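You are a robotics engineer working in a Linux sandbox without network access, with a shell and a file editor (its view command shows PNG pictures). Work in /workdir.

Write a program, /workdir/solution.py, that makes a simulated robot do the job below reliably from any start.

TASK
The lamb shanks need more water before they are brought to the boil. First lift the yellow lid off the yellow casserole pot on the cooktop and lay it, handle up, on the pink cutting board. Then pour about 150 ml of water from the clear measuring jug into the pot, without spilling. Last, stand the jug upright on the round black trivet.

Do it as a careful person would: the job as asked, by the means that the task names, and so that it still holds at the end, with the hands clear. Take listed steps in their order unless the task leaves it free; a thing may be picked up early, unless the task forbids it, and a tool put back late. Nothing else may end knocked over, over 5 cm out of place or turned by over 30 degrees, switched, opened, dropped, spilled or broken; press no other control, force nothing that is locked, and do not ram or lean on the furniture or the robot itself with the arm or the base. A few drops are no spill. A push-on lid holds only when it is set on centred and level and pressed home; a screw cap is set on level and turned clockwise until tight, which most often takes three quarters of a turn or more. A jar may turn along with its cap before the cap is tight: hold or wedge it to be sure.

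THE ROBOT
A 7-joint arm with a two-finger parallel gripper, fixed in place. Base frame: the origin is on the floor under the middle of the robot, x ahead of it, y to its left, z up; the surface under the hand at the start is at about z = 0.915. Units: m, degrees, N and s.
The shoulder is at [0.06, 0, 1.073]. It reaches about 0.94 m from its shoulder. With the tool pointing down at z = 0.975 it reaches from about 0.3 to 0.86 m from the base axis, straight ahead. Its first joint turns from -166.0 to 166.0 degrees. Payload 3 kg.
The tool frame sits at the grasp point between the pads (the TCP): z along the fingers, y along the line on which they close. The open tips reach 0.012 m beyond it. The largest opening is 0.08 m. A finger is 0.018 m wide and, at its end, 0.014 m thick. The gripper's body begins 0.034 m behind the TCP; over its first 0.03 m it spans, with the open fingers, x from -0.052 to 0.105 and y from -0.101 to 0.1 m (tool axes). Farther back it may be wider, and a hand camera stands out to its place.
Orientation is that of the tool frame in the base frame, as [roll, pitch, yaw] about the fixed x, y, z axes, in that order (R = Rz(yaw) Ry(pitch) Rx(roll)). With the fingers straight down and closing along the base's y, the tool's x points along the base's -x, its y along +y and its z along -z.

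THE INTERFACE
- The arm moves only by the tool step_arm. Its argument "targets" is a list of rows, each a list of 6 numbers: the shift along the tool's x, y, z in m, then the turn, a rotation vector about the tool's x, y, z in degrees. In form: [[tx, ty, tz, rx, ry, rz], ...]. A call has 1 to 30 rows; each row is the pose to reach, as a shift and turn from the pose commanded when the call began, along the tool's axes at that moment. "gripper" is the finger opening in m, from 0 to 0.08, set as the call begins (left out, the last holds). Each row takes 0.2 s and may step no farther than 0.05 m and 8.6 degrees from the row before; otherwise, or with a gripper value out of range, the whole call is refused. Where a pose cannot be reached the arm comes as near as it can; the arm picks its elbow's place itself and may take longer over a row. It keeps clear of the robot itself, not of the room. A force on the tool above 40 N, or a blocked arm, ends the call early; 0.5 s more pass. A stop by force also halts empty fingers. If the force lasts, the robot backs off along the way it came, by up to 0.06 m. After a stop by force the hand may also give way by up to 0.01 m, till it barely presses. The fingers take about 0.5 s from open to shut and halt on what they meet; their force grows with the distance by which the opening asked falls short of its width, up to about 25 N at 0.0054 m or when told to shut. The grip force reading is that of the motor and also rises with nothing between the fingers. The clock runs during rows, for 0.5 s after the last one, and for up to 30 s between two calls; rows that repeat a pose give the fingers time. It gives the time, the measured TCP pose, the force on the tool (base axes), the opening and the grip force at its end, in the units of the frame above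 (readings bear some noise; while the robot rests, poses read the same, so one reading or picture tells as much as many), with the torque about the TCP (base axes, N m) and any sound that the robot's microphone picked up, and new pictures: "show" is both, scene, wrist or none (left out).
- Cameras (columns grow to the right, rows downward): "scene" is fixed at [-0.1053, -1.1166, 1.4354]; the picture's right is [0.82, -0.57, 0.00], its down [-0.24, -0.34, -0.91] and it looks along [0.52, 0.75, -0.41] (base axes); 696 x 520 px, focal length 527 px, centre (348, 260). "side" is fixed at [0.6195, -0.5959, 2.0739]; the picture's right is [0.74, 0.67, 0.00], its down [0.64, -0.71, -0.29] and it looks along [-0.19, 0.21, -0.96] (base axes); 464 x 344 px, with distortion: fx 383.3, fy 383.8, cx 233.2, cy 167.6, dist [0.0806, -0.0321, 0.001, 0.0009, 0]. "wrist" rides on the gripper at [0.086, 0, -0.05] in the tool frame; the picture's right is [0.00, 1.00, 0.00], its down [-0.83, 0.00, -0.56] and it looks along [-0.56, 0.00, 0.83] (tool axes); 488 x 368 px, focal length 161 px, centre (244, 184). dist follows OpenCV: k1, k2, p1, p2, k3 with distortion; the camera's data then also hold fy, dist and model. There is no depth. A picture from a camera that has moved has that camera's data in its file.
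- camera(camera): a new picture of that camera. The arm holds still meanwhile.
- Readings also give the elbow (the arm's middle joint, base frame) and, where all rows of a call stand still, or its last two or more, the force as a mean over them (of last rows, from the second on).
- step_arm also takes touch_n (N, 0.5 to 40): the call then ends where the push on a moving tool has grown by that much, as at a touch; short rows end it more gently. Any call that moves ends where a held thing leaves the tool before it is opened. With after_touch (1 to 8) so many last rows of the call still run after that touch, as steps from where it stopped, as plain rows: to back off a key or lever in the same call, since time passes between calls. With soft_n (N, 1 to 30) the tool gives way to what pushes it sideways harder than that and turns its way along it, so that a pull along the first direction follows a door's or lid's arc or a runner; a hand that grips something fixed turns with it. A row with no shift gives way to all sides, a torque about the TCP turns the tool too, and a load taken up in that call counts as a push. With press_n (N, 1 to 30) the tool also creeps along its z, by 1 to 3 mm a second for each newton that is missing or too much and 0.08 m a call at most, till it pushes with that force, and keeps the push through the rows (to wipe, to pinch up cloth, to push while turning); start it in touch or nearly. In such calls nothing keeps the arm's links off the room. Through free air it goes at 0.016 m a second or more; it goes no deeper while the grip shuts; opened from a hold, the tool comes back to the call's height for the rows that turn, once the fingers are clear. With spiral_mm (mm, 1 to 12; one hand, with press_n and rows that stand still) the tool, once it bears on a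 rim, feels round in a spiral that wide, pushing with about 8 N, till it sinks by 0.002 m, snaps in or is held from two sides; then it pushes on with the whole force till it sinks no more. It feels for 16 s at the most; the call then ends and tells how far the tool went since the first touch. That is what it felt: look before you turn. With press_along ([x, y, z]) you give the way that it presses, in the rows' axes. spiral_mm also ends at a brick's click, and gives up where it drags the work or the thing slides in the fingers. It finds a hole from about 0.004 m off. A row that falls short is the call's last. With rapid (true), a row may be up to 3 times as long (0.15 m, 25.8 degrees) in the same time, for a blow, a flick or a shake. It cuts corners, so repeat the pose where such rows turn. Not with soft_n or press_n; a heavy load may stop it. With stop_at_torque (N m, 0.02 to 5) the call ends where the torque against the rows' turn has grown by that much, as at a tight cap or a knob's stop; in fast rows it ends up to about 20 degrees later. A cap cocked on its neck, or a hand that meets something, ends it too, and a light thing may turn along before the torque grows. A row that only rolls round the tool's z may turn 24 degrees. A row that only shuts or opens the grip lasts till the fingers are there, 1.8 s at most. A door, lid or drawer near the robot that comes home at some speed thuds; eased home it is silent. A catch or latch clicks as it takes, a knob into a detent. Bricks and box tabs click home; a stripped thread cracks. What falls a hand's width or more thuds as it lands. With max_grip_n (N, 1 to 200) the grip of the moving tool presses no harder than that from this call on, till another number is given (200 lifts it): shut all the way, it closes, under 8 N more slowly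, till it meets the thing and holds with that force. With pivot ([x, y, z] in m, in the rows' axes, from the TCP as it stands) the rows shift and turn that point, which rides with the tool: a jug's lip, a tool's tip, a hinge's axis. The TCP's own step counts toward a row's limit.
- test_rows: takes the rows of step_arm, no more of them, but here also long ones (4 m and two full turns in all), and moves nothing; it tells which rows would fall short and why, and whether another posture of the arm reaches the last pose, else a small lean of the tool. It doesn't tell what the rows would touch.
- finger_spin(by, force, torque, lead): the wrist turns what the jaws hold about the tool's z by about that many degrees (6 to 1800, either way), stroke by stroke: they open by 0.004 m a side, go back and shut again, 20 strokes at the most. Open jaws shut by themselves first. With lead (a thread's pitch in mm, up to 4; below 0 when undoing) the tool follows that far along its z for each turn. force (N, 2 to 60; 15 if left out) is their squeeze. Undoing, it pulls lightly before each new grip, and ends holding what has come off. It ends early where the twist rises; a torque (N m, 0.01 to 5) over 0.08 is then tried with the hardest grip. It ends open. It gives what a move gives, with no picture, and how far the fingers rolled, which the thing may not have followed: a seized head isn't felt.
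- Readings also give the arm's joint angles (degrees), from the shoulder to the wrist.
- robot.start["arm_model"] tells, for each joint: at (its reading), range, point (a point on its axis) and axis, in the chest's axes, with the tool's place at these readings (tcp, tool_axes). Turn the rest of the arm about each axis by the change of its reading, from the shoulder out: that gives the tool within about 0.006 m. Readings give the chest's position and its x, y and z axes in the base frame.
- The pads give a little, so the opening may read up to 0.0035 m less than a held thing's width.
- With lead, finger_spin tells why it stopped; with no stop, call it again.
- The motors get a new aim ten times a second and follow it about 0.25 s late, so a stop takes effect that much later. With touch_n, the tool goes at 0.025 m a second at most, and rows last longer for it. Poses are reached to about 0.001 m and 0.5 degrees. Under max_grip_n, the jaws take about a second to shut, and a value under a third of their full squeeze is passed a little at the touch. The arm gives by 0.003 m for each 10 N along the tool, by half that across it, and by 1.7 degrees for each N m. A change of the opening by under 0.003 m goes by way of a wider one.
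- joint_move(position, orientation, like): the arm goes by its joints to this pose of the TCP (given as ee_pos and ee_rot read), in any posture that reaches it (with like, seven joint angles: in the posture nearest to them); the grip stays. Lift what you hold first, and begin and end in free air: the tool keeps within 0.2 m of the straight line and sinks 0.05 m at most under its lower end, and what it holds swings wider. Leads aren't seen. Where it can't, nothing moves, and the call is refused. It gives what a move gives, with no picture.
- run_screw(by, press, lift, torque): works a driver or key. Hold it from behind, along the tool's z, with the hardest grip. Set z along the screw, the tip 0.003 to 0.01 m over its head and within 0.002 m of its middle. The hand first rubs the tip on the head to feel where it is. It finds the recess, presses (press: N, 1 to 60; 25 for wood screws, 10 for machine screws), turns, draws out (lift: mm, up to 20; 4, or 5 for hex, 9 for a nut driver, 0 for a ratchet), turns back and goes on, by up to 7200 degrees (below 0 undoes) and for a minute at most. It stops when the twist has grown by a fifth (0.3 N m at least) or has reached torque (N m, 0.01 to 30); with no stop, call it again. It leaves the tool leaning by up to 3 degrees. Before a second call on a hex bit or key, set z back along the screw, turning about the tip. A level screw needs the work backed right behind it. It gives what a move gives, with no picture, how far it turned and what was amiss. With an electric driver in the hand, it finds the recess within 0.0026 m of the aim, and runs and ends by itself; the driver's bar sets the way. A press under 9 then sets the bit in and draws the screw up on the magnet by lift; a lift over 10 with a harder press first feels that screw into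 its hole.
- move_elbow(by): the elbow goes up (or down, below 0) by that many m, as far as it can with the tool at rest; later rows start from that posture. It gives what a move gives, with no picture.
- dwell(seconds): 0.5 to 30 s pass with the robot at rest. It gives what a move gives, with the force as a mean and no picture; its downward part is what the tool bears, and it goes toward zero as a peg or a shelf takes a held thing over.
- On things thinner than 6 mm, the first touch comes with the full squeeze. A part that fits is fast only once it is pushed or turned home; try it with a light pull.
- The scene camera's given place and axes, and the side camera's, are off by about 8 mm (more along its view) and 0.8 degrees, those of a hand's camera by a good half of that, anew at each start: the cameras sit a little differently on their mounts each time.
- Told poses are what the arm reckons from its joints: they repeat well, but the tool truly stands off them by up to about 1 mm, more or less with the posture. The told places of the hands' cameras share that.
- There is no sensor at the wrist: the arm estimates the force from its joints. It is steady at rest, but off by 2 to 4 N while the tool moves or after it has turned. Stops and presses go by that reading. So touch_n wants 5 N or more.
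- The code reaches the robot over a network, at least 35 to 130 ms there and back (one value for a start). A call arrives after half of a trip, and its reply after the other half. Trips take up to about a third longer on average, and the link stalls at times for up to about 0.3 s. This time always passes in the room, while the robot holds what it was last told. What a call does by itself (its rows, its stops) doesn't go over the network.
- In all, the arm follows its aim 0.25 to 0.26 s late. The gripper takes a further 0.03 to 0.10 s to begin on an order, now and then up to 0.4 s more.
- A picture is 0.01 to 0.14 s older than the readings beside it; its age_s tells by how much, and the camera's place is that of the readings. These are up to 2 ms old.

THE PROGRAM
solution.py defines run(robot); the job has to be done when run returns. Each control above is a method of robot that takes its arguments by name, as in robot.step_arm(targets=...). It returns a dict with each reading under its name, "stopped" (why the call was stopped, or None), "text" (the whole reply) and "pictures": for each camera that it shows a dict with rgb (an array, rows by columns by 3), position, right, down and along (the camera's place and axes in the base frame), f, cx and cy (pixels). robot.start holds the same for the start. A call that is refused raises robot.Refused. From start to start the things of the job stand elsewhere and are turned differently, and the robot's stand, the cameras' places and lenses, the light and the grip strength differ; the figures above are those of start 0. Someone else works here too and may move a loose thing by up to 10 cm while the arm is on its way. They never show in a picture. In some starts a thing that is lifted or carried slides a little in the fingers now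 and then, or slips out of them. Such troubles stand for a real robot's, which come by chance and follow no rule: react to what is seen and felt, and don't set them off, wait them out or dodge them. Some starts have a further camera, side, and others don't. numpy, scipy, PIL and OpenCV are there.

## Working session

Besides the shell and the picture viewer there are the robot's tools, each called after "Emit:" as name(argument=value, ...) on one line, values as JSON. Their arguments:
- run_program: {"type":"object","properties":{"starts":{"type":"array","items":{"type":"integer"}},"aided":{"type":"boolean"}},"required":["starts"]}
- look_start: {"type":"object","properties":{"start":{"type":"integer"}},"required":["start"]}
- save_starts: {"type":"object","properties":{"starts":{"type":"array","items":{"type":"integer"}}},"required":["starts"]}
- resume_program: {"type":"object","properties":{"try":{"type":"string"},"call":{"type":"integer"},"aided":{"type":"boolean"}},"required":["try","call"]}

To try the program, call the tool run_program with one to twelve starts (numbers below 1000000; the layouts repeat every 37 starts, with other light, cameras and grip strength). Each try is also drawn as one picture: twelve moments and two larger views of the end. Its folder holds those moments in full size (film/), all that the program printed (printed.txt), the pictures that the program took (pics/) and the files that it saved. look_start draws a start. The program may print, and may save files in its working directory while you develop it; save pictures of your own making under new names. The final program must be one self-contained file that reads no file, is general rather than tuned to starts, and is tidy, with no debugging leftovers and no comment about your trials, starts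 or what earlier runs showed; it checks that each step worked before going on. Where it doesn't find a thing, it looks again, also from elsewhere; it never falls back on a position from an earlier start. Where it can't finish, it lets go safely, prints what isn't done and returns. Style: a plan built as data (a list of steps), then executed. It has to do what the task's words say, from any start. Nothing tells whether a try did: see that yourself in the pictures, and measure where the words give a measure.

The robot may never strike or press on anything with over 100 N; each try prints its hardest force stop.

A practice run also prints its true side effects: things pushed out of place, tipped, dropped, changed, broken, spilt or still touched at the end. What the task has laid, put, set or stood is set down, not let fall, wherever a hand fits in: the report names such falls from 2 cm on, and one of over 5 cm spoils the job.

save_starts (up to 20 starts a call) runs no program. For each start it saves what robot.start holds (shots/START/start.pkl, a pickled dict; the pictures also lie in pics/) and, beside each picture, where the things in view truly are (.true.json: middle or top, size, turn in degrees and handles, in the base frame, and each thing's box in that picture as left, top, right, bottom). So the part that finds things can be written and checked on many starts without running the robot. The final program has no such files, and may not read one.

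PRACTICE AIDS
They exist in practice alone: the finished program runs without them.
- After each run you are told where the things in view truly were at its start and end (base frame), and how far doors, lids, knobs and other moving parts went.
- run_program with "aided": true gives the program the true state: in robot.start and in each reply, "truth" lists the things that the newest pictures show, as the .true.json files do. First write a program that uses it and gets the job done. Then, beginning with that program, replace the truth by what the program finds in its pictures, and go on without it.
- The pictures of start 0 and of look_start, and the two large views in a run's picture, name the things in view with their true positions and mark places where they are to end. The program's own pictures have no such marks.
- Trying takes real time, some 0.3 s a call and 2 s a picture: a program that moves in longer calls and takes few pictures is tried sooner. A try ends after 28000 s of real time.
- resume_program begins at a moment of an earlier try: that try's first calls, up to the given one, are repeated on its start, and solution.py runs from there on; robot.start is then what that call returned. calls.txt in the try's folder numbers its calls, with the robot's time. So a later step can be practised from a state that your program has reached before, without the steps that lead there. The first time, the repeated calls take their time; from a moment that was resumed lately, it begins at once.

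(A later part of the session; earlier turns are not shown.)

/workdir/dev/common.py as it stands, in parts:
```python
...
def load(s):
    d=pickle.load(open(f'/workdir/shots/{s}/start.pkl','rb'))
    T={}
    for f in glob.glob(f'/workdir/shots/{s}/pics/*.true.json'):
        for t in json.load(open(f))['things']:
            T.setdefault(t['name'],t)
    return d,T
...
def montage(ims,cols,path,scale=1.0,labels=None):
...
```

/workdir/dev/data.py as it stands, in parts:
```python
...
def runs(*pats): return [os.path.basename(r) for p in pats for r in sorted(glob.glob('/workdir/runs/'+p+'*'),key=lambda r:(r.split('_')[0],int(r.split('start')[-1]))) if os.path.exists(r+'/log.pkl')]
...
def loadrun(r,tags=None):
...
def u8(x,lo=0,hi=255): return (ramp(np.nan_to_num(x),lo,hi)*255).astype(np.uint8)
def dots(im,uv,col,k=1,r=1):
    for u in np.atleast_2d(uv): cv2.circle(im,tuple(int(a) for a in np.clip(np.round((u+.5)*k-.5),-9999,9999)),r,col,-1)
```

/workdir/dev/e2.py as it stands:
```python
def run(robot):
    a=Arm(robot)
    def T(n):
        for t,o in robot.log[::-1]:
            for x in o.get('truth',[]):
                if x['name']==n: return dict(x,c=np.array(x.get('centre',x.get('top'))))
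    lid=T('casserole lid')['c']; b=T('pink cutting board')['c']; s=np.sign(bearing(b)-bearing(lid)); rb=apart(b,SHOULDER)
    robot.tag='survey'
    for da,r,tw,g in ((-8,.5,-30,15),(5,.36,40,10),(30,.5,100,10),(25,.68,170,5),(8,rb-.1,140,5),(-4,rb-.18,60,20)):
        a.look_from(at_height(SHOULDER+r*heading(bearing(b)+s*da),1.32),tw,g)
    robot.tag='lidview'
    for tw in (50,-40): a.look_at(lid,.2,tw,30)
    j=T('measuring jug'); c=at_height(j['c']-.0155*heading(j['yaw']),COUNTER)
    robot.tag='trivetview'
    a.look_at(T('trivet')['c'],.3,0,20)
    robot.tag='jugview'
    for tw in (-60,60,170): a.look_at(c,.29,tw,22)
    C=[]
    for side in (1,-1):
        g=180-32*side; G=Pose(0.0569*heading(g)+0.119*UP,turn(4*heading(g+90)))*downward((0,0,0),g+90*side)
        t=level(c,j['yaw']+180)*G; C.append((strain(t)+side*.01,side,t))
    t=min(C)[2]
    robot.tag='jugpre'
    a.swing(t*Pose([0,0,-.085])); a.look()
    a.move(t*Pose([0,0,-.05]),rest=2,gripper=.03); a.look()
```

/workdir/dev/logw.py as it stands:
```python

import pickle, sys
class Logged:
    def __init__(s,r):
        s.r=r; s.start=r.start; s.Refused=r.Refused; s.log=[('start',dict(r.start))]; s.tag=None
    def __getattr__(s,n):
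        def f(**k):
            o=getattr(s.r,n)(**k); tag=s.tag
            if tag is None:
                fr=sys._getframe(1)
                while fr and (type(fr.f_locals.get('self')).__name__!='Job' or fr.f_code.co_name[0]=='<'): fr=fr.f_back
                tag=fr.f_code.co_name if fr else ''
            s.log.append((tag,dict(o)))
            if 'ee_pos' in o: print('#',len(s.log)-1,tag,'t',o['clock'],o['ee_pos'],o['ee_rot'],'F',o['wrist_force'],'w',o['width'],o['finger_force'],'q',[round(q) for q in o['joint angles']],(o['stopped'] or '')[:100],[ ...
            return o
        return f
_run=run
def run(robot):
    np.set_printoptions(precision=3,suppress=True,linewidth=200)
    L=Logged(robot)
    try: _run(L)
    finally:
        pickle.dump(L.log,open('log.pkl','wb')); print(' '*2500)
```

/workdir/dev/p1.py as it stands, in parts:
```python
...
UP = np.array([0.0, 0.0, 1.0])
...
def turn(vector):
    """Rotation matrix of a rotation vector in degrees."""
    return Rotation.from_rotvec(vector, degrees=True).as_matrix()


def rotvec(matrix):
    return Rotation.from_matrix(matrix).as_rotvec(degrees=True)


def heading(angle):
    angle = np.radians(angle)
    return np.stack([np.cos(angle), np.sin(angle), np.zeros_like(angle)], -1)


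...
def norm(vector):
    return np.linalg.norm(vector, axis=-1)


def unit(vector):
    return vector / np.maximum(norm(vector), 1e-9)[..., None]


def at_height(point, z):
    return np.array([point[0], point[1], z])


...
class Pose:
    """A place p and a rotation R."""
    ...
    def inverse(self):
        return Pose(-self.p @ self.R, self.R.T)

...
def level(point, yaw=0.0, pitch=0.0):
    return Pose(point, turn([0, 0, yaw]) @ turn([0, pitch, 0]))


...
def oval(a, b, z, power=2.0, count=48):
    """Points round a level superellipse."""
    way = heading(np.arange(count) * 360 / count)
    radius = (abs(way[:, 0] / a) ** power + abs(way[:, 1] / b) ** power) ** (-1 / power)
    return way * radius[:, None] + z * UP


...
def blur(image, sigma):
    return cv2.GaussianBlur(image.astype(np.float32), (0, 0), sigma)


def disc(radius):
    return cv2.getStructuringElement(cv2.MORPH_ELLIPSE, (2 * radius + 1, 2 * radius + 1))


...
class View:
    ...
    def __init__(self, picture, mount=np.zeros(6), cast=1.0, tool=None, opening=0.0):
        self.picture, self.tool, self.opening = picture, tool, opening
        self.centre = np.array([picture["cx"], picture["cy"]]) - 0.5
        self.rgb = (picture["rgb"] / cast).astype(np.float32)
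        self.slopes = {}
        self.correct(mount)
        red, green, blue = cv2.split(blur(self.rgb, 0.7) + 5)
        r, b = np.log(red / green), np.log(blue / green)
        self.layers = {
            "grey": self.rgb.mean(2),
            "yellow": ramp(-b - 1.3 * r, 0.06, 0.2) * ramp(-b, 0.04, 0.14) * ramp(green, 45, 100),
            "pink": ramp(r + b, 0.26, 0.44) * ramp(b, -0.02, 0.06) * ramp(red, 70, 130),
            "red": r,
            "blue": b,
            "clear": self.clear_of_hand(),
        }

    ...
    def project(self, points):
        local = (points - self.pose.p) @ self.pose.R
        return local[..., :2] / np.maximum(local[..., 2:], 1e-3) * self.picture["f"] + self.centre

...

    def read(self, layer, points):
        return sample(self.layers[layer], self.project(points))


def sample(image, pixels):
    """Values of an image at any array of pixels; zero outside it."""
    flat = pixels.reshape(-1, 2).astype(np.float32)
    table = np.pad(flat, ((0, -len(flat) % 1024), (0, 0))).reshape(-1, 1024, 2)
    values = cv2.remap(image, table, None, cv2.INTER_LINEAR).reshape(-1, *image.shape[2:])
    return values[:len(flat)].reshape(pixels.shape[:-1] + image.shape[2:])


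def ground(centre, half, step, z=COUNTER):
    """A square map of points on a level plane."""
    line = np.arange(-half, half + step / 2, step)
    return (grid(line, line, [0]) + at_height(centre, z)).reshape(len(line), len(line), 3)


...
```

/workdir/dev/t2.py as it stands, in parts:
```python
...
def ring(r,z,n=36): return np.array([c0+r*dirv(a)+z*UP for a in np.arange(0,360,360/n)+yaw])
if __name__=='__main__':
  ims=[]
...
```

Emit:
run_program(starts=[15,33,2,30,12,21,28,36,34,7,19,26], aided=true)

```text
start 15: the program ran to its end; ended at 45 s after 29 calls; force stops 0; side effects: none; picture: runs/013_start15/film.png
truly, at the start (base frame, m): casserole lid middle [0.728, -0.109, 1.06], turned -119.0 degrees; pink cutting board middle [0.679, -0.438, 0.922], turned 79.0 degrees; measuring jug middle [0.274, -0.357, 0.987], turned 79.0 degrees; casserole pot middle [0.721, -0.067, 0.97], turned -105.0 degrees; trivet top [0.4, -0.651, 0.933], turned 179.0 degrees; onion wedge middle [0.649, -0.066, 0.969], turned 44.0 degrees; onion wedge middle [0.662, -0.015, 0.97], turned 72.0 degrees
truly, at the end (base frame, m): casserole lid middle [0.728, -0.109, 1.06], turned -119.0 degrees; pink cutting board middle [0.679, -0.438, 0.922], turned 79.0 degrees; measuring jug middle [0.274, -0.357, 0.987], turned 79.0 degrees; casserole pot middle [0.721, -0.067, 0.97], turned -105.0 degrees; trivet top [0.4, -0.651, 0.933], turned 179.0 degrees; front right burner knob middle [0.324, -0.13, 0.848], turned to 0.0 degrees (shut 0.0, open 190.0); trivet middle [0.4, -0.651, 0.924], turned 179.0 degrees; back right burner knob middle [0.324, -0.03, 0.848], turned to 0.0 degrees (shut 0.0, open 190.0); top kitchen unit drawer middle [0.538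, -0.506, 0.79], slid to 0.0 (shut 0.0, open 0.635)
truly, parts that move: front right burner knob turns from 0 (shut) to 190 (open) degrees: 0 at the start, 0 to 0 on the way, 0 at the end; back right burner knob turns from 0 (shut) to 190 (open) degrees: 0 at the start, 0 to 0 on the way, 0 at the end; top kitchen unit drawer slides from 0 (shut) to 635 (open) mm: 0 at the start, 0 to 0 on the way, 0 at the end

start 33: the program ran to its end; ended at 43 s after 28 calls; force stops 0; side effects: none; picture: runs/013_start33/film.png
truly, at the start (base frame, m): casserole lid middle [0.678, -0.159, 1.06], turned -119.0 degrees; pink cutting board middle [0.56, -0.462, 0.922], turned 39.0 degrees; measuring jug middle [0.241, -0.349, 0.987], turned -86.0 degrees; casserole pot middle [0.671, -0.117, 0.97], turned -105.0 degrees; trivet top [0.269, -0.659, 0.933], turned 132.0 degrees; trivet middle [0.269, -0.659, 0.924], turned 132.0 degrees
truly, at the end (base frame, m): casserole lid middle [0.678, -0.159, 1.06], turned -119.0 degrees; pink cutting board middle [0.56, -0.462, 0.922], turned 39.0 degrees; measuring jug middle [0.241, -0.349, 0.987], turned -86.0 degrees; casserole pot middle [0.671, -0.117, 0.97], turned -105.0 degrees; trivet top [0.269, -0.659, 0.933], turned 132.0 degrees; front right burner knob middle [0.274, -0.18, 0.848], turned to 0.0 degrees (shut 0.0, open 190.0); trivet middle [0.269, -0.659, 0.924], turned 132.0 degrees; back right burner knob middle [0.274, -0.08, 0.848], turned to 0.0 degrees (shut 0.0, open 190.0); top kitchen unit drawer middle [0.488, -0.556, 0.79], slid to 0.0 (shut 0.0, open 0.635)
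truly, parts that move: back right burner knob turns from 0 (shut) to 190 (open) degrees: 0 at the start, 0 to 0 on the way, 0 at the end; front right burner knob turns from 0 (shut) to 190 (open) degrees: 0 at the start, 0 to 0 on the way, 0 at the end; top kitchen unit drawer slides from 0 (shut) to 635 (open) mm: 0 at the start, 0 to 0 on the way, 0 at the end

start 2: the program ran to its end; ended at 43 s after 29 calls; force stops 0; side effects: none; picture: runs/013_start2/film.png
truly, at the start (base frame, m): casserole lid middle [0.778, 0.341, 1.06], turned -119.0 degrees; pink cutting board middle [0.891, -0.011, 0.922], turned 9.0 degrees; measuring jug middle [0.37, 0.095, 0.987], turned -90.0 degrees; casserole pot middle [0.771, 0.384, 0.97], turned -105.0 degrees; trivet top [0.369, -0.133, 0.933], turned -5.0 degrees; mushroom gills middle [0.638, -0.297, 0.958], turned -70.0 degrees; mushroom gills middle [0.634, -0.31, 0.958], turned -70.0 degrees; mushroom gills middle [0.655, -0.288, 0.958], turned -70.0 degrees; mushroom stem middle [0.665, -0.315, 0.969], turned -70.0 degrees; mushroom gills middle [0.64, -0.33, 0.958], turned -70.0 degrees; mushroom gills middle [0.674, -0.284, 0.958], turned -70.0 degrees; trivet middle [0.369, -0.133, 0.924], turned -5.0 degrees; mushroom gills middle [0.65, -0.344, 0.958], turned -70.0 degrees; mushroom gills middle [0.685, -0.291, 0.958], turned -70.0 degrees; portobello mushroom middle [0.665, -0.315, 0.951], turned -70.0 degrees; mushroom gills middle [0.663, -0.346, 0.958], turned -70.0 degrees
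truly, at the end (base frame, m): casserole lid middle [0.778, 0.341, 1.06], turned -119.0 degrees; pink cutting board middle [0.891, -0.011, 0.922], turned 9.0 degrees; measuring jug middle [0.37, 0.095, 0.987], turned -90.0 degrees; casserole pot middle [0.771, 0.384, 0.97], turned -105.0 degrees; trivet top [0.369, -0.133, 0.933], turned -5.0 degrees; trivet middle [0.369, -0.133, 0.924], turned -5.0 degrees; front right burner knob middle [0.374, 0.32, 0.848], turned to 0.0 degrees (shut 0.0, open 190.0); top kitchen unit drawer middle [0.588, -0.056, 0.79], slid to 0.0 (shut 0.0, open 0.635); back right burner knob middle [0.374, 0.42, 0.848], turned to 0.0 degrees (shut 0.0, open 190.0)
truly, parts that move: front right burner knob turns from 0 (shut) to 190 (open) degrees: 0 at the start, 0 to 0 on the way, 0 at the end; back right burner knob turns from 0 (shut) to 190 (open) degrees: 0 at the start, 0 to 0 on the way, 0 at the end; top kitchen unit drawer slides from 0 (shut) to 635 (open) mm: 0 at the start, 0 to 0 on the way, 0 at the end

start 30: the program ran to its end; ended at 40 s after 28 calls; force stops 0; side effects: none; picture: runs/013_start30/film.png
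truly, at the start (base frame, m): casserole lid middle [0.45, 0.721, 1.06], turned -74.0 degrees; pink cutting board middle [0.74, 0.403, 0.922], turned -160.0 degrees; measuring jug middle [0.333, 0.366, 0.987], turned 91.0 degrees; casserole pot middle [0.415, 0.746, 0.97], turned -60.0 degrees; trivet top [0.557, 0.038, 0.933], turned 131.0 degrees
truly, at the end (base frame, m): casserole lid middle [0.45, 0.721, 1.06], turned -74.0 degrees; pink cutting board middle [0.74, 0.403, 0.922], turned -160.0 degrees; measuring jug middle [0.333, 0.366, 0.987], turned 91.0 degrees; casserole pot middle [0.415, 0.746, 0.97], turned -60.0 degrees; trivet top [0.557, 0.038, 0.933], turned 131.0 degrees; front right burner knob middle [0.179, 0.42, 0.848], turned to 0.0 degrees (shut 0.0, open 190.0); back right burner knob middle [0.109, 0.49, 0.848], turned to 0.0 degrees (shut 0.0, open 190.0); top kitchen unit drawer middle [0.597, 0.305, 0.79], slid to 0.0 (shut 0.0, open 0.635)
truly, parts that move: front right burner knob turns from 0 (shut) to 190 (open) degrees: 0 at the start, 0 to 0 on the way, 0 at the end; back right burner knob turns from 0 (shut) to 190 (open) degrees: 0 at the start, 0 to 0 on the way, 0 at the end; top kitchen unit drawer slides from 0 (shut) to 635 (open) mm: 0 at the start, 0 to 0 on the way, 0 at the end

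start 12: the program ran to its end; ended at 46 s after 29 calls; force stops 0; side effects: none; picture: runs/013_start12/film.png
truly, at the start (base frame, m): casserole lid middle [0.678, -0.159, 1.06], turned -119.0 degrees; pink cutting board middle [0.652, -0.457, 0.922], turned 48.0 degrees; measuring jug middle [0.298, -0.348, 0.987], turned 178.0 degrees; casserole pot middle [0.671, -0.117, 0.97], turned -105.0 degrees; trivet top [0.348, -0.708, 0.933], turned -172.0 degrees
truly, at the end (base frame, m): casserole lid middle [0.678, -0.159, 1.06], turned -119.0 degrees; pink cutting board middle [0.652, -0.457, 0.922], turned 48.0 degrees; measuring jug middle [0.298, -0.348, 0.987], turned 178.0 degrees; casserole pot middle [0.671, -0.117, 0.97], turned -105.0 degrees; trivet top [0.348, -0.708, 0.933], turned -172.0 degrees; front right burner knob middle [0.274, -0.18, 0.848], turned to 0.0 degrees (shut 0.0, open 190.0); trivet middle [0.348, -0.708, 0.924], turned -172.0 degrees; back right burner knob middle [0.274, -0.08, 0.848], turned to 0.0 degrees (shut 0.0, open 190.0)
truly, parts that move: back right burner knob turns from 0 (shut) to 190 (open) degrees: 0 at the start, 0 to 0 on the way, 0 at the end; front right burner knob turns from 0 (shut) to 190 (open) degrees: 0 at the start, 0 to 0 on the way, 0 at the end

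start 21: the program ran to its end; ended at 44 s after 29 calls; force stops 0; side effects: none; picture: runs/013_start21/film.png
truly, at the start (base frame, m): casserole lid middle [0.678, -0.159, 1.06], turned -119.0 degrees; pink cutting board middle [0.716, -0.516, 0.922], turned -73.0 degrees; measuring jug middle [0.479, -0.492, 0.987], turned 68.0 degrees; casserole pot middle [0.671, -0.117, 0.97], turned -105.0 degrees; trivet top [0.281, -0.796, 0.933], turned 160.0 degrees
truly, at the end (base frame, m): casserole lid middle [0.678, -0.159, 1.06], turned -119.0 degrees; pink cutting board middle [0.716, -0.516, 0.922], turned -73.0 degrees; measuring jug middle [0.479, -0.492, 0.987], turned 68.0 degrees; casserole pot middle [0.671, -0.117, 0.97], turned -105.0 degrees; trivet top [0.281, -0.796, 0.933], turned 160.0 degrees; mushroom gills middle [0.555, -0.788, 0.958], turned -70.0 degrees; mushroom gills middle [0.574, -0.784, 0.958], turned -70.0 degrees; mushroom gills middle [0.538, -0.797, 0.958], turned -70.0 degrees; mushroom gills middle [0.585, -0.791, 0.958], turned -70.0 degrees; mushroom gills middle [0.534, -0.81, 0.958], turned -70.0 degrees; mushroom stem middle [0.565, -0.815, 0.969], turned -70.0 degrees; mushroom gills middle [0.594, -0.811, 0.958], turned -70.0 degrees; portobello mushroom middle [0.565, -0.815, 0.951], turned -70.0 degrees; mushroom gills middle [0.54, -0.831, 0.958], turned -70.0 degrees; mushroom gills middle [0.595, -0.827, 0.958], turned -70.0 degrees; mushroom gills middle [0.55, -0.844, 0.958], turned -70.0 degrees
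truly, parts that move: front right burner knob turns from 0 (shut) to 190 (open) degrees: 0 at the start, 0 to 0 on the way, 0 at the end; back right burner knob turns from 0 (shut) to 190 (open) degrees: 0 at the start, 0 to 0 on the way, 0 at the end

start 28: the program ran to its end; ended at 45 s after 30 calls; force stops 0; side effects: none; picture: runs/013_start28/film.png
truly, at the start (base frame, m): casserole lid middle [0.109, 0.728, 1.06], turned -29.0 degrees; pink cutting board middle [0.505, 0.663, 0.922], turned -90.0 degrees; measuring jug middle [0.308, 0.296, 0.987], turned -74.0 degrees; casserole pot middle [0.066, 0.721, 0.97], turned -15.0 degrees; trivet top [0.705, 0.288, 0.933], turned 83.0 degrees
truly, at the end (base frame, m): casserole lid middle [0.109, 0.728, 1.06], turned -29.0 degrees; pink cutting board middle [0.505, 0.663, 0.922], turned -90.0 degrees; measuring jug middle [0.308, 0.296, 0.987], turned -74.0 degrees; casserole pot middle [0.066, 0.721, 0.97], turned -15.0 degrees; trivet top [0.705, 0.288, 0.933], turned 83.0 degrees; front right burner knob middle [0.13, 0.324, 0.848], turned to 0.0 degrees (shut 0.0, open 190.0); trivet middle [0.705, 0.288, 0.924], turned 83.0 degrees; back right burner knob middle [0.03, 0.324, 0.848], turned to 0.0 degrees (shut 0.0, open 190.0); top kitchen unit drawer middle [0.506, 0.538, 0.79], slid to 0.0 (shut 0.0, open 0.635)
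truly, parts that move: front right burner knob turns from 0 (shut) to 190 (open) degrees: 0 at the start, 0 to 0 on the way, 0 at the end; back right burner knob turns from 0 (shut) to 190 (open) degrees: 0 at the start, 0 to 0 on the way, 0 at the end; top kitchen unit drawer slides from 0 (shut) to 635 (open) mm: 0 at the start, 0 to 0 on the way, 0 at the end

start 36: the program ran to its end; ended at 44 s after 29 calls; force stops 0; side effects: none; picture: runs/013_start36/film.png
truly, at the start (base frame, m): casserole lid middle [0.678, -0.209, 1.06], turned -119.0 degrees; pink cutting board middle [0.559, -0.564, 0.922], turned 16.0 degrees; measuring jug middle [0.266, -0.457, 0.987], turned 39.0 degrees; casserole pot middle [0.671, -0.167, 0.97], turned -105.0 degrees; trivet top [0.242, -0.676, 0.933], turned -87.0 degrees
truly, at the end (base frame, m): casserole lid middle [0.678, -0.209, 1.06], turned -119.0 degrees; pink cutting board middle [0.559, -0.564, 0.922], turned 16.0 degrees; measuring jug middle [0.266, -0.457, 0.987], turned 39.0 degrees; casserole pot middle [0.671, -0.167, 0.97], turned -105.0 degrees; trivet top [0.242, -0.676, 0.933], turned -87.0 degrees; trivet middle [0.242, -0.676, 0.924], turned -87.0 degrees; front right burner knob middle [0.274, -0.23, 0.848], turned to 0.0 degrees (shut 0.0, open 190.0); top kitchen unit drawer middle [0.488, -0.606, 0.79], slid to 0.0 (shut 0.0, open 0.635); back right burner knob middle [0.274, -0.13, 0.848], turned to 0.0 degrees (shut 0.0, open 190.0)
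truly, parts that move: front right burner knob turns from 0 (shut) to 190 (open) degrees: 0 at the start, 0 to 0 on the way, 0 at the end; back right burner knob turns from 0 (shut) to 190 (open) degrees: 0 at the start, 0 to 0 on the way, 0 at the end; top kitchen unit drawer slides from 0 (shut) to 635 (open) mm: 0 at the start, 0 to 0 on the way, 0 at the end

start 34: the program ran to its end; ended at 39 s after 28 calls; force stops 0; side effects: none; picture: runs/013_start34/film.png
truly, at the start (base frame, m): casserole lid middle [0.728, -0.109, 1.06], turned -119.0 degrees; pink cutting board middle [0.711, -0.524, 0.922], turned 117.0 degrees; measuring jug middle [0.444, -0.369, 0.987], turned 6.0 degrees; casserole pot middle [0.721, -0.066, 0.97], turned -105.0 degrees; trivet top [0.42, -0.557, 0.933], turned -2.0 degrees; onion wedge middle [0.662, -0.015, 0.97], turned 72.0 degrees; onion wedge middle [0.715, -0.02, 0.981], turned -148.0 degrees; onion wedge middle [0.649, -0.066, 0.969], turned 44.0 degrees; lamb shank middle [0.676, -0.092, 0.952], turned -101.0 degrees; lamb shank middle [0.739, 0.011, 0.956], turned 162.0 degrees
truly, at the end (base frame, m): casserole lid middle [0.728, -0.109, 1.06], turned -119.0 degrees; pink cutting board middle [0.711, -0.524, 0.922], turned 117.0 degrees; measuring jug middle [0.444, -0.369, 0.987], turned 6.0 degrees; casserole pot middle [0.721, -0.066, 0.97], turned -105.0 degrees; trivet top [0.42, -0.557, 0.933], turned -2.0 degrees; trivet middle [0.42, -0.557, 0.924], turned -2.0 degrees; front right burner knob middle [0.324, -0.13, 0.848], turned to 0.0 degrees (shut 0.0, open 190.0); back right burner knob middle [0.324, -0.03, 0.848], turned to 0.0 degrees (shut 0.0, open 190.0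); mushroom gills middle [0.605, -0.738, 0.958], turned -70.0 degrees; mushroom gills middle [0.624, -0.734, 0.958], turned -70.0 degrees; mushroom gills middle [0.588, -0.747, 0.958], turned -70.0 degrees
truly, parts that move: front right burner knob turns from 0 (shut) to 190 (open) degrees: 0 at the start, 0 to 0 on the way, 0 at the end; back right burner knob turns from 0 (shut) to 190 (open) degrees: 0 at the start, 0 to 0 on the way, 0 at the end

start 7: the program ran to its end; ended at 40 s after 29 calls; force stops 0; side effects: none; picture: runs/013_start7/film.png
truly, at the start (base frame, m): casserole lid middle [0.45, 0.579, 1.06], turned -74.0 degrees; pink cutting board middle [0.782, 0.443, 0.922], turned 140.0 degrees; measuring jug middle [0.576, 0.128, 0.987], turned 45.0 degrees; casserole pot middle [0.415, 0.604, 0.97], turned -60.0 degrees; trivet top [0.637, -0.152, 0.933], turned 20.0 degrees; onion wedge middle [0.364, 0.554, 0.969], turned 89.0 degrees
truly, at the end (base frame, m): casserole lid middle [0.45, 0.579, 1.06], turned -74.0 degrees; pink cutting board middle [0.782, 0.443, 0.922], turned 140.0 degrees; measuring jug middle [0.576, 0.128, 0.987], turned 45.0 degrees; casserole pot middle [0.415, 0.604, 0.97], turned -60.0 degrees; trivet top [0.637, -0.152, 0.933], turned 20.0 degrees; mushroom gills middle [0.808, 0.048, 0.958], turned -25.0 degrees; mushroom gills middle [0.819, 0.063, 0.958], turned -25.0 degrees; top kitchen unit drawer middle [0.597, 0.164, 0.79], slid to 0.0 (shut 0.0, open 0.635); mushroom gills middle [0.803, 0.029, 0.958], turned -25.0 degrees; mushroom gills middle [0.832, 0.067, 0.958], turned -25.0 degrees; mushroom gills middle [0.809, 0.017, 0.958], turned -25.0 degrees; mushroom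 stem middle [0.834, 0.035, 0.969], turned -25.0 degrees; portobello mushroom middle [0.834, 0.035, 0.951], turned -25.0 degrees; mushroom gills middle [0.852, 0.058, 0.958], turned -25.0 degrees; mushroom gills middle [0.828, 0.007, 0.958], turned -25.0 degrees; mushroom gills middle [0.864, 0.048, 0.958], turned -25.0 degrees
truly, parts that move: top kitchen unit drawer slides from 0 (shut) to 635 (open) mm: 0 at the start, 0 to 0 on the way, 0 at the end

start 19: the program ran to its end; ended at 45 s after 29 calls; force stops 0; side effects: none; picture: runs/013_start19/film.png
truly, at the start (base frame, m): casserole lid middle [0.678, -0.159, 1.06], turned -119.0 degrees; pink cutting board middle [0.658, -0.464, 0.922], turned -99.0 degrees; measuring jug middle [0.251, -0.403, 0.987], turned 173.0 degrees; casserole pot middle [0.671, -0.116, 0.97], turned -105.0 degrees; trivet top [0.268, -0.604, 0.933], turned 10.0 degrees
truly, at the end (base frame, m): casserole lid middle [0.678, -0.159, 1.06], turned -119.0 degrees; pink cutting board middle [0.658, -0.464, 0.922], turned -99.0 degrees; measuring jug middle [0.251, -0.403, 0.987], turned 173.0 degrees; casserole pot middle [0.671, -0.116, 0.97], turned -105.0 degrees; trivet top [0.268, -0.604, 0.933], turned 10.0 degrees; trivet middle [0.268, -0.604, 0.924], turned 10.0 degrees; back right burner knob middle [0.274, -0.08, 0.848], turned to 0.0 degrees (shut 0.0, open 190.0)
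truly, parts that move: back right burner knob turns from 0 (shut) to 190 (open) degrees: 0 at the start, 0 to 0 on the way, 0 at the end; front right burner knob turns from 0 (shut) to 190 (open) degrees: 0 at the start, 0 to 0 on the way, 0 at the end; top kitchen unit drawer slides from 0 (shut) to 635 (open) mm: 0 at the start, 0 to 0 on the way, 0 at the end

start 26: the program ran to its end; ended at 48 s after 30 calls; force stops 0; side effects: none; picture: runs/013_start26/film.png
truly, at the start (base frame, m): casserole lid middle [0.678, -0.159, 1.06], turned -119.0 degrees; pink cutting board middle [0.554, -0.462, 0.922], turned -168.0 degrees; measuring jug middle [0.284, -0.379, 0.987], turned -156.0 degrees; casserole pot middle [0.671, -0.117, 0.97], turned -105.0 degrees; trivet top [0.246, -0.815, 0.933], turned -100.0 degrees
truly, at the end (base frame, m): casserole lid middle [0.678, -0.159, 1.06], turned -119.0 degrees; pink cutting board middle [0.554, -0.462, 0.922], turned -168.0 degrees; measuring jug middle [0.284, -0.379, 0.987], turned -156.0 degrees; casserole pot middle [0.671, -0.117, 0.97], turned -105.0 degrees; trivet top [0.246, -0.815, 0.933], turned -100.0 degrees; front right burner knob middle [0.274, -0.18, 0.848], turned to 0.0 degrees (shut 0.0, open 190.0); top kitchen unit drawer middle [0.488, -0.556, 0.79], slid to 0.0 (shut 0.0, open 0.635); back right burner knob middle [0.274, -0.08, 0.848], turned to 0.0 degrees (shut 0.0, open 190.0); trivet middle [0.246, -0.815, 0.924], turned -100.0 degrees
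truly, parts that move: back right burner knob turns from 0 (shut) to 190 (open) degrees: 0 at the start, 0 to 0 on the way, 0 at the end; front right burner knob turns from 0 (shut) to 190 (open) degrees: 0 at the start, 0 to 0 on the way, 0 at the end; top kitchen unit drawer slides from 0 (shut) to 635 (open) mm: 0 at the start, 0 to 0 on the way, 0 at the end
```

```bash
cd /workdir; cd dev && python3 - <<'E'
s=open('p1.py').read()
s=s.replace('''            "red": r,
            "blue": b,
''','''            "veil": self.rgb @ np.float32([-0.8, 0.5, 0.5]),
''')
open('p1.py','w').write(s)
E
cat > t9.py <<'E'
from data import *
ims=[];A=[];B=[]
for r in runs('013'):
    V=loadrun(r,['trivetview','survey']); v=V[-1]; t=v.K['trivet']
    P=level(at_height(t.get('top',t.get('centre')),0),t['yaw'])(ground((0,0),.12,.001,.933))
    A.append(v.read('grey',P)); B.append(v.read('veil',P))
    if len(A)<8: ims+=[u8(A[-1],10,100),u8(B[-1],0,15)]
    # regression on granite
    X=[]
    for w in V:
        b=blur(w.rgb,3); h=blur(w.rgb,1.2)-b; m=(b[...,0]>1.08*b[...,1])&(b[...,2]>.95*b[...,1])&(b[...,1]<100)&(b[...,1]>35); m=cv2.erode(m.astype(np.uint8),disc(8))>0
        X.append(h[m])
    X=np.concatenate(X); C=X.T@X/len(X); k=np.linalg.solve(C+.02*np.eye(3),[.95,1,1.02]); k2=np.array([-.8,.5,.5]); s=np.array([.95,1,1.02])
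    print(r,np.load(f'/tmp/mount_{r}.npy')*[1000,1000,1000,1,1,1],k/k[1:].sum(),np.array([np.sqrt(k@C@k)/(k@s),np.sqrt(k2@C@k2)/(k2@s),np.sqrt(C[1,1])]))
ims+=[u8(np.median(A,0),10,70),u8(np.median(B,0),0,12)]
montage(ims,8,'/tmp/m.png',1)
print(np.round(np.median(A,0)[90:150].mean(0)[120:])); print(np.round(np.median(B,0)[90:150].mean(0)[120:],1))
E
python3 t9.py
```

```text
013_start2 [-6.273 -0.701 -0.306 -0.151 -0.297  0.227] [-0.79   0.901  0.099] [2.971 3.172 5.333]
013_start7 [-0.111 -5.341  5.434 -0.164 -0.303  0.128] [-0.78   1.026 -0.026] [3.245 3.614 5.359]
013_start12 [-3.037 -4.902 -3.326 -0.368  0.375  0.306] [-0.783  0.9    0.1  ] [3.105 3.34  5.379]
013_start15 [-4.927  0.512  1.523  0.126  0.077 -0.023] [-0.792  1.031 -0.031] [2.66  2.989 4.996]
013_start19 [ 0.057 -0.567  1.112  0.197 -0.225 -0.043] [-0.793  0.97   0.03 ] [3.24  3.538 5.756]
013_start21 [-5.233  4.696 -6.986  0.047 -0.365 -0.276] [-0.781  0.792  0.208] [2.989 3.139 5.355]
013_start26 [-2.64   3.102  1.053 -0.07   0.047 -0.152] [-0.797  0.951  0.049] [3.574 3.814 6.178]
013_start28 [-3.346  4.194  2.302  0.282 -0.272 -0.28 ] [-0.774  1.031 -0.031] [3.301 3.693 5.45 ]
013_start30 [-2.985  2.565 -1.475  0.151  0.102  0.036] [-0.758  0.704  0.296] [3.191 3.453 5.636]
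013_start33 [ 3.893  1.784  3.577  0.182  0.042 -0.04 ] [-0.792  1.026 -0.026] [2.701 3.067 5.777]
013_start34 [ 0.911 -1.883 -8.006 -0.156  0.339  0.168] [-0.807  1.203 -0.203] [3.2   3.687 6.296]
013_start36 [-3.28  -2.77   1.77   0.347  0.058 -0.132] [-0.815  1.174 -0.174] [2.923 3.362 5.835]
[52. 51. 49. 43. 34. 27. 22. 18. 17. 17. 18. 18. 18. 19. 21. 25. 33. 42. 49. 52. 51. 51. 49. 45. 37. 28. 22. 19. 18. 18. 18. 19. 19. 20. 21. 26. 34. 44. 52. 55. 55. 55. 54. 50. 42. 32. 25. 20. 18.
 18. 18. 18. 18. 19. 20. 24. 32. 41. 50. 54. 55. 55. 54. 52. 45. 35. 28. 23. 20. 19. 20. 20. 20. 20. 21. 23. 25. 28. 32. 38. 44. 49. 52. 53. 53. 52. 51. 50. 48. 45. 44. 43. 43. 43. 43. 44. 44. 44.
 44. 44. 45. 47. 49. 51. 54. 55. 55. 55. 55. 55. 55. 55. 55. 56. 56. 56. 55. 55. 55. 55. 56.]
[6.6 6.5 6.5 5.6 3.9 2.2 1.2 0.6 0.6 0.5 0.6 0.6 0.6 0.6 1.  1.9 3.3 4.8 5.9 6.3 6.4 6.4 6.5 6.  4.8 3.1 1.8 1.  0.8 0.8 0.9 0.9 0.8 0.8 0.9 1.5 2.7 4.2 5.4 6.1 6.1 6.  6.2 5.6 4.6 3.  1.6 0.7 0.6
 0.6 0.7 0.9 0.9 0.8 0.8 1.2 2.4 4.1 5.5 6.2 6.2 6.2 6.2 5.7 5.  3.6 2.1 1.1 0.8 0.7 0.8 0.9 1.  1.2 1.5 1.6 1.9 2.3 3.  3.9 5.1 5.9 6.3 6.1 5.7 5.8 5.4 5.2 4.9 4.5 4.2 4.2 4.1 4.2 4.2 4.3 4.4 4.6
 4.9 5.1 5.2 5.4 5.6 5.7 5.6 5.4 5.3 5.1 5.1 5.1 5.2 5.3 5.5 5.5 5.4 5.3 5.1 5.1 4.9 4.7 4.6]
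```

View /tmp/m.png

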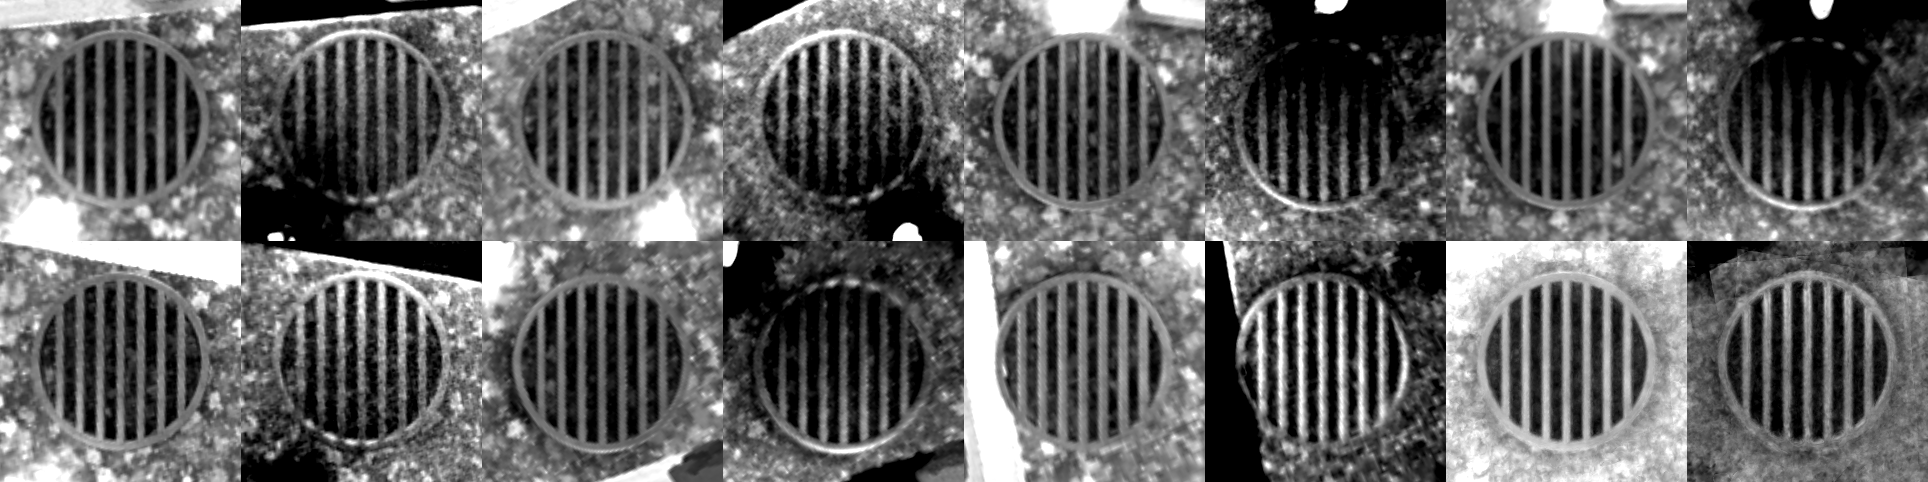

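```bash
cd /workdir/dev && python3 - <<'E'
s=open('p1.py').read()
s=s.replace('''            "veil": self.rgb @ np.float32([-0.8, 0.5, 0.5]),
''','''            "enamel": self.rgb @ np.float32([-0.5, 1.5, -1.0]),
            "veil": self.rgb @ np.float32([-0.79, 0.85, 0.15]),
''')
s=s.replace("        self.slopes = {}\n","")
s=s.replace('''    def read(self, layer, points):
''','''    def smooth(self, layer, sigma):
        if (layer, sigma) not in self.layers:
            self.layers[layer, sigma] = blur(self.layers[layer], sigma)
        return self.layers[layer, sigma]

    def read(self, layer, points):
''')
open('p1.py','w').write(s)
E
cat > p2.py <<'E'
# ---------------------------------------------------------------- fitting shapes to pictures

def mosaic(views, plane, feature):
    """The views' mean of a feature over a plane; zero where none of them sees it."""
    seen = [view.read("clear", plane) for view in views]
    return sum(feature(view, plane) * part for view, part in zip(views, seen)) / np.maximum(sum(seen), 1)


def match(image, plane, pattern, size, angles):
    """Score and pose of the best place for pattern(x, y) in a map. A perfect match scores 1."""
    step = plane[1, 0, 0] - plane[0, 0, 0]
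    patch, best = ground((0, 0), step * np.ceil(size / step), step), (-1, None)
    for angle in angles:
        x, y, _ = np.moveaxis(patch @ turn(angle * UP), -1, 0)
        kernel = pattern(x, y)
        scores = cv2.filter2D(image, -1, kernel / abs(kernel).sum(), borderType=cv2.BORDER_CONSTANT)
        if scores.max() > best[0]:
            best = scores.max(), level(plane.reshape(-1, 3)[scores.argmax()], angle)
    return best


def outline(cloud, view, pose):
    """Points and outward normals along the silhouette of a convex cloud, in its own frame."""
    eye = pose.inverse()(view.pose.p)
    axis = unit(unit(cloud - eye).mean(0))
    flat = (cloud - eye) @ np.linalg.svd(axis[None])[2][1:].T / ((cloud - eye) @ axis)[:, None]
    hull = cv2.convexHull(flat.astype(np.float32), returnPoints=False).ravel()
    corners = cloud[np.r_[hull, hull[0]]]
    length = np.r_[0, np.cumsum(norm(np.diff(unit(corners - eye), axis=0)))]
    points = np.column_stack([np.interp(np.linspace(0, length[-1], 120, endpoint=False), length, c)
                              for c in corners.T])
    normals = unit(np.cross(np.roll(points, 1, 0) - np.roll(points, -1, 0), points - eye))
    return points, normals * -np.sign(normals @ axis)[:, None]


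def flanks(path, width, thickness, view, pose):
    """The same for a handle: a strap along a path in the x-z plane."""
    along = unit(np.gradient(path, axis=0))
    side = unit(np.cross(along, path - pose.inverse()(view.pose.p)))
    half = np.hypot(width * side[:, 1], thickness * norm(side[:, ::2]))[:, None] / 2
    return np.r_[path + half * side, path - half * side], np.r_[side, -side]


class Edge:
    """A contour of a thing across which a layer of a view falls by about the given contrast."""

    def __init__(self, view, pose, contour, layer, contrast):
        points, normals = contour
        seen = view.read("clear", pose(points)) > 0.9
        self.view, self.layer, self.contrast, self.points = view, layer, contrast, points[seen]
        self.across = unit(view.project(pose(points + 1e-4 * normals)) - view.project(pose(points)))[seen]

    def support(self, places, turns, width):
        pixels = self.view.project(self.points @ np.swapaxes(turns, -1, -2) + places[..., None, :])
        image = self.view.smooth(self.layer, 0.7 * width)
        fall = sample(image, pixels - width * self.across) - sample(image, pixels + width * self.across)
        return fall / self.contrast / (1 + abs(fall / self.contrast))


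def support(edges, places, turns, width=1.5):
    """How well the pictures bear the edges out, from -1 to 1, for one pose or many."""
    each = np.concatenate([edge.support(places, turns, width) for edge in edges], -1)
    return each.sum(-1) / (each.shape[-1] + 10)


def refine(edges_of, pose, freedoms, widths=(4, 2.5, 1.5)):
    """Score and pose of the nearest best fit. A freedom is a small shift and turn, in base axes."""
    probes = 0.5 * np.r_[np.zeros((1, 6)), freedoms, -freedoms]

    def loss(x):
        changes = x @ freedoms + probes
        scores = -100 * support(edges, pose.p + changes[:, :3], turn(changes[:, 3:]) @ pose.R, width)
        return scores[0], np.subtract(*scores[1:].reshape(2, -1))

    for width in widths:
        edges = edges_of(pose)
        change = minimize(loss, np.zeros(len(freedoms)), jac=True, method="L-BFGS-B",
                          bounds=[(-12, 12)] * len(freedoms), options={"maxfun": 30, "maxls": 6}).x @ freedoms
        pose = Pose(pose.p + change[:3], turn(change[3:]) @ pose.R)
    return support(edges_of(pose), pose.p, pose.R), pose


FREE = np.diag([0.001] * 3 + [0.6] * 3)
STANDING = FREE[[0, 1, 5]]


# ---------------------------------------------------------------- the things

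def strap(corners):
    """A smooth path in the x-z plane through (x, z) corners."""
    corners = np.array([(x, 0, z) for x, z in corners])
    length = np.r_[0, np.cumsum(norm(np.diff(corners, axis=0)))]
    return PchipInterpolator(length, corners)(np.linspace(0, length[-1], 40))


E
sed -i 's/^from scipy.optimize import .*/from scipy.interpolate import PchipInterpolator\nfrom scipy.optimize import brentq, least_squares, minimize/' p1.py
cat > g1.py <<'E'
from data import *
def tlid(v):
    l=v.K['lid']; h=np.array(l['handles'][0]); R=turn([0,0,l['yaw']])
    if l['tilt']==8: R=turn(8*heading(l['yaw']+56+90))@R
    return Pose(h,R)
def model(x):
    H=strap([(-x[0],x[1]),(-.058,x[2]),(-.04,x[3]),(0,x[4]),(.04,x[3]),(.058,x[2]),(x[0],x[1])])
    B=np.concatenate([oval(x[7],x[8],x[9],x[14]*100),oval(x[7],x[8],x[10],x[14]*100)]+[oval(x[7]*k,x[8]*k,z,x[14]*100) for k,z in zip((.9,.7,.4),x[11:14])])
    return H,B
def edges(V,x):
    H,B=model(x)
    return lambda p:[e for v in V for e in (Edge(v,p,flanks(H,x[5],x[6],v,p),'grey',-60),Edge(v,p,outline(B,v,p),'enamel',20))]
if __name__=='__main__':
    x=np.array([.07,-.02,-.007,-.001,0,.022,.012,.142,.104,-.064,-.058,-.047,-.037,-.031,.03])
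    S=[loadrun(r,['lidview']) for r in runs('013')[:6]]+[[v for v in loadrun(r,['lidview','lidpre'])][:3] for r in runs('010')[1:7]]
    P=[tlid(V[0]) for V in S]
    for it in range(3):
        def f(y):
            return -np.mean([support(edges(V,y/1000)(p),p.p,p.R,2 if it==0 else 1.5) for V,p in zip(S,P)])*100
        x=minimize(f,x*1000,method='L-BFGS-B',options=dict(eps=.2,maxfun=250)).x/1000; print(x*1000,f(x*1000))
        P=[refine(edges(V,x),p,FREE)[1] for V,p in zip(S,P)]
        E=np.array([np.r_[(tlid(V[0]).inverse()*p).p*1000,rotvec((tlid(V[0]).inverse()*p).R)] for V,p in zip(S,P)]); print(E.mean(0),E.std(0))
    ims=[]
    for V,p in list(zip(S,P))[4:8]:
        for v in V:
            im=cv2.resize(u8(v.rgb),None,fx=2,fy=2)
            for e in edges([v],x)(p): dots(im,v.project(p(e.points)),(255,0,0),2)
            ims.append(im[60:660,188:788])
    montage(ims[2:8],3,'/tmp/m.png')
E
time python3 g1.py
```

```text
[ 73.14  -15.259  -5.     -1.944  -0.459  24.957  11.668 138.72  102.146 -71.69  -42.043 -45.005 -37.    -31.     32.117] -51.007168
[-0.136 -0.121  0.249 -0.046 -0.056  0.426] [1.163 0.675 1.018 0.383 0.391 0.246]
[ 59.819  -6.014  -5.21   -1.703  -0.627  23.682  12.751 138.259 101.658 -74.29  -42.132 -45.005 -37.    -31.     32.812] -51.284306
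[ 0.066 -0.166  0.499 -0.012  0.005  0.485] [1.34  0.67  0.989 0.363 0.486 0.285]
[ 59.819  -6.015  -5.21   -1.704  -0.628  23.682  12.751 138.258 101.656 -74.289 -42.133 -45.005 -37.    -31.     32.811] -51.3589
[ 0.07  -0.171  0.507 -0.012  0.012  0.487] [1.29  0.681 0.995 0.358 0.44  0.273]
real	0m24.953s
user	0m28.693s
sys	0m0.282s
```

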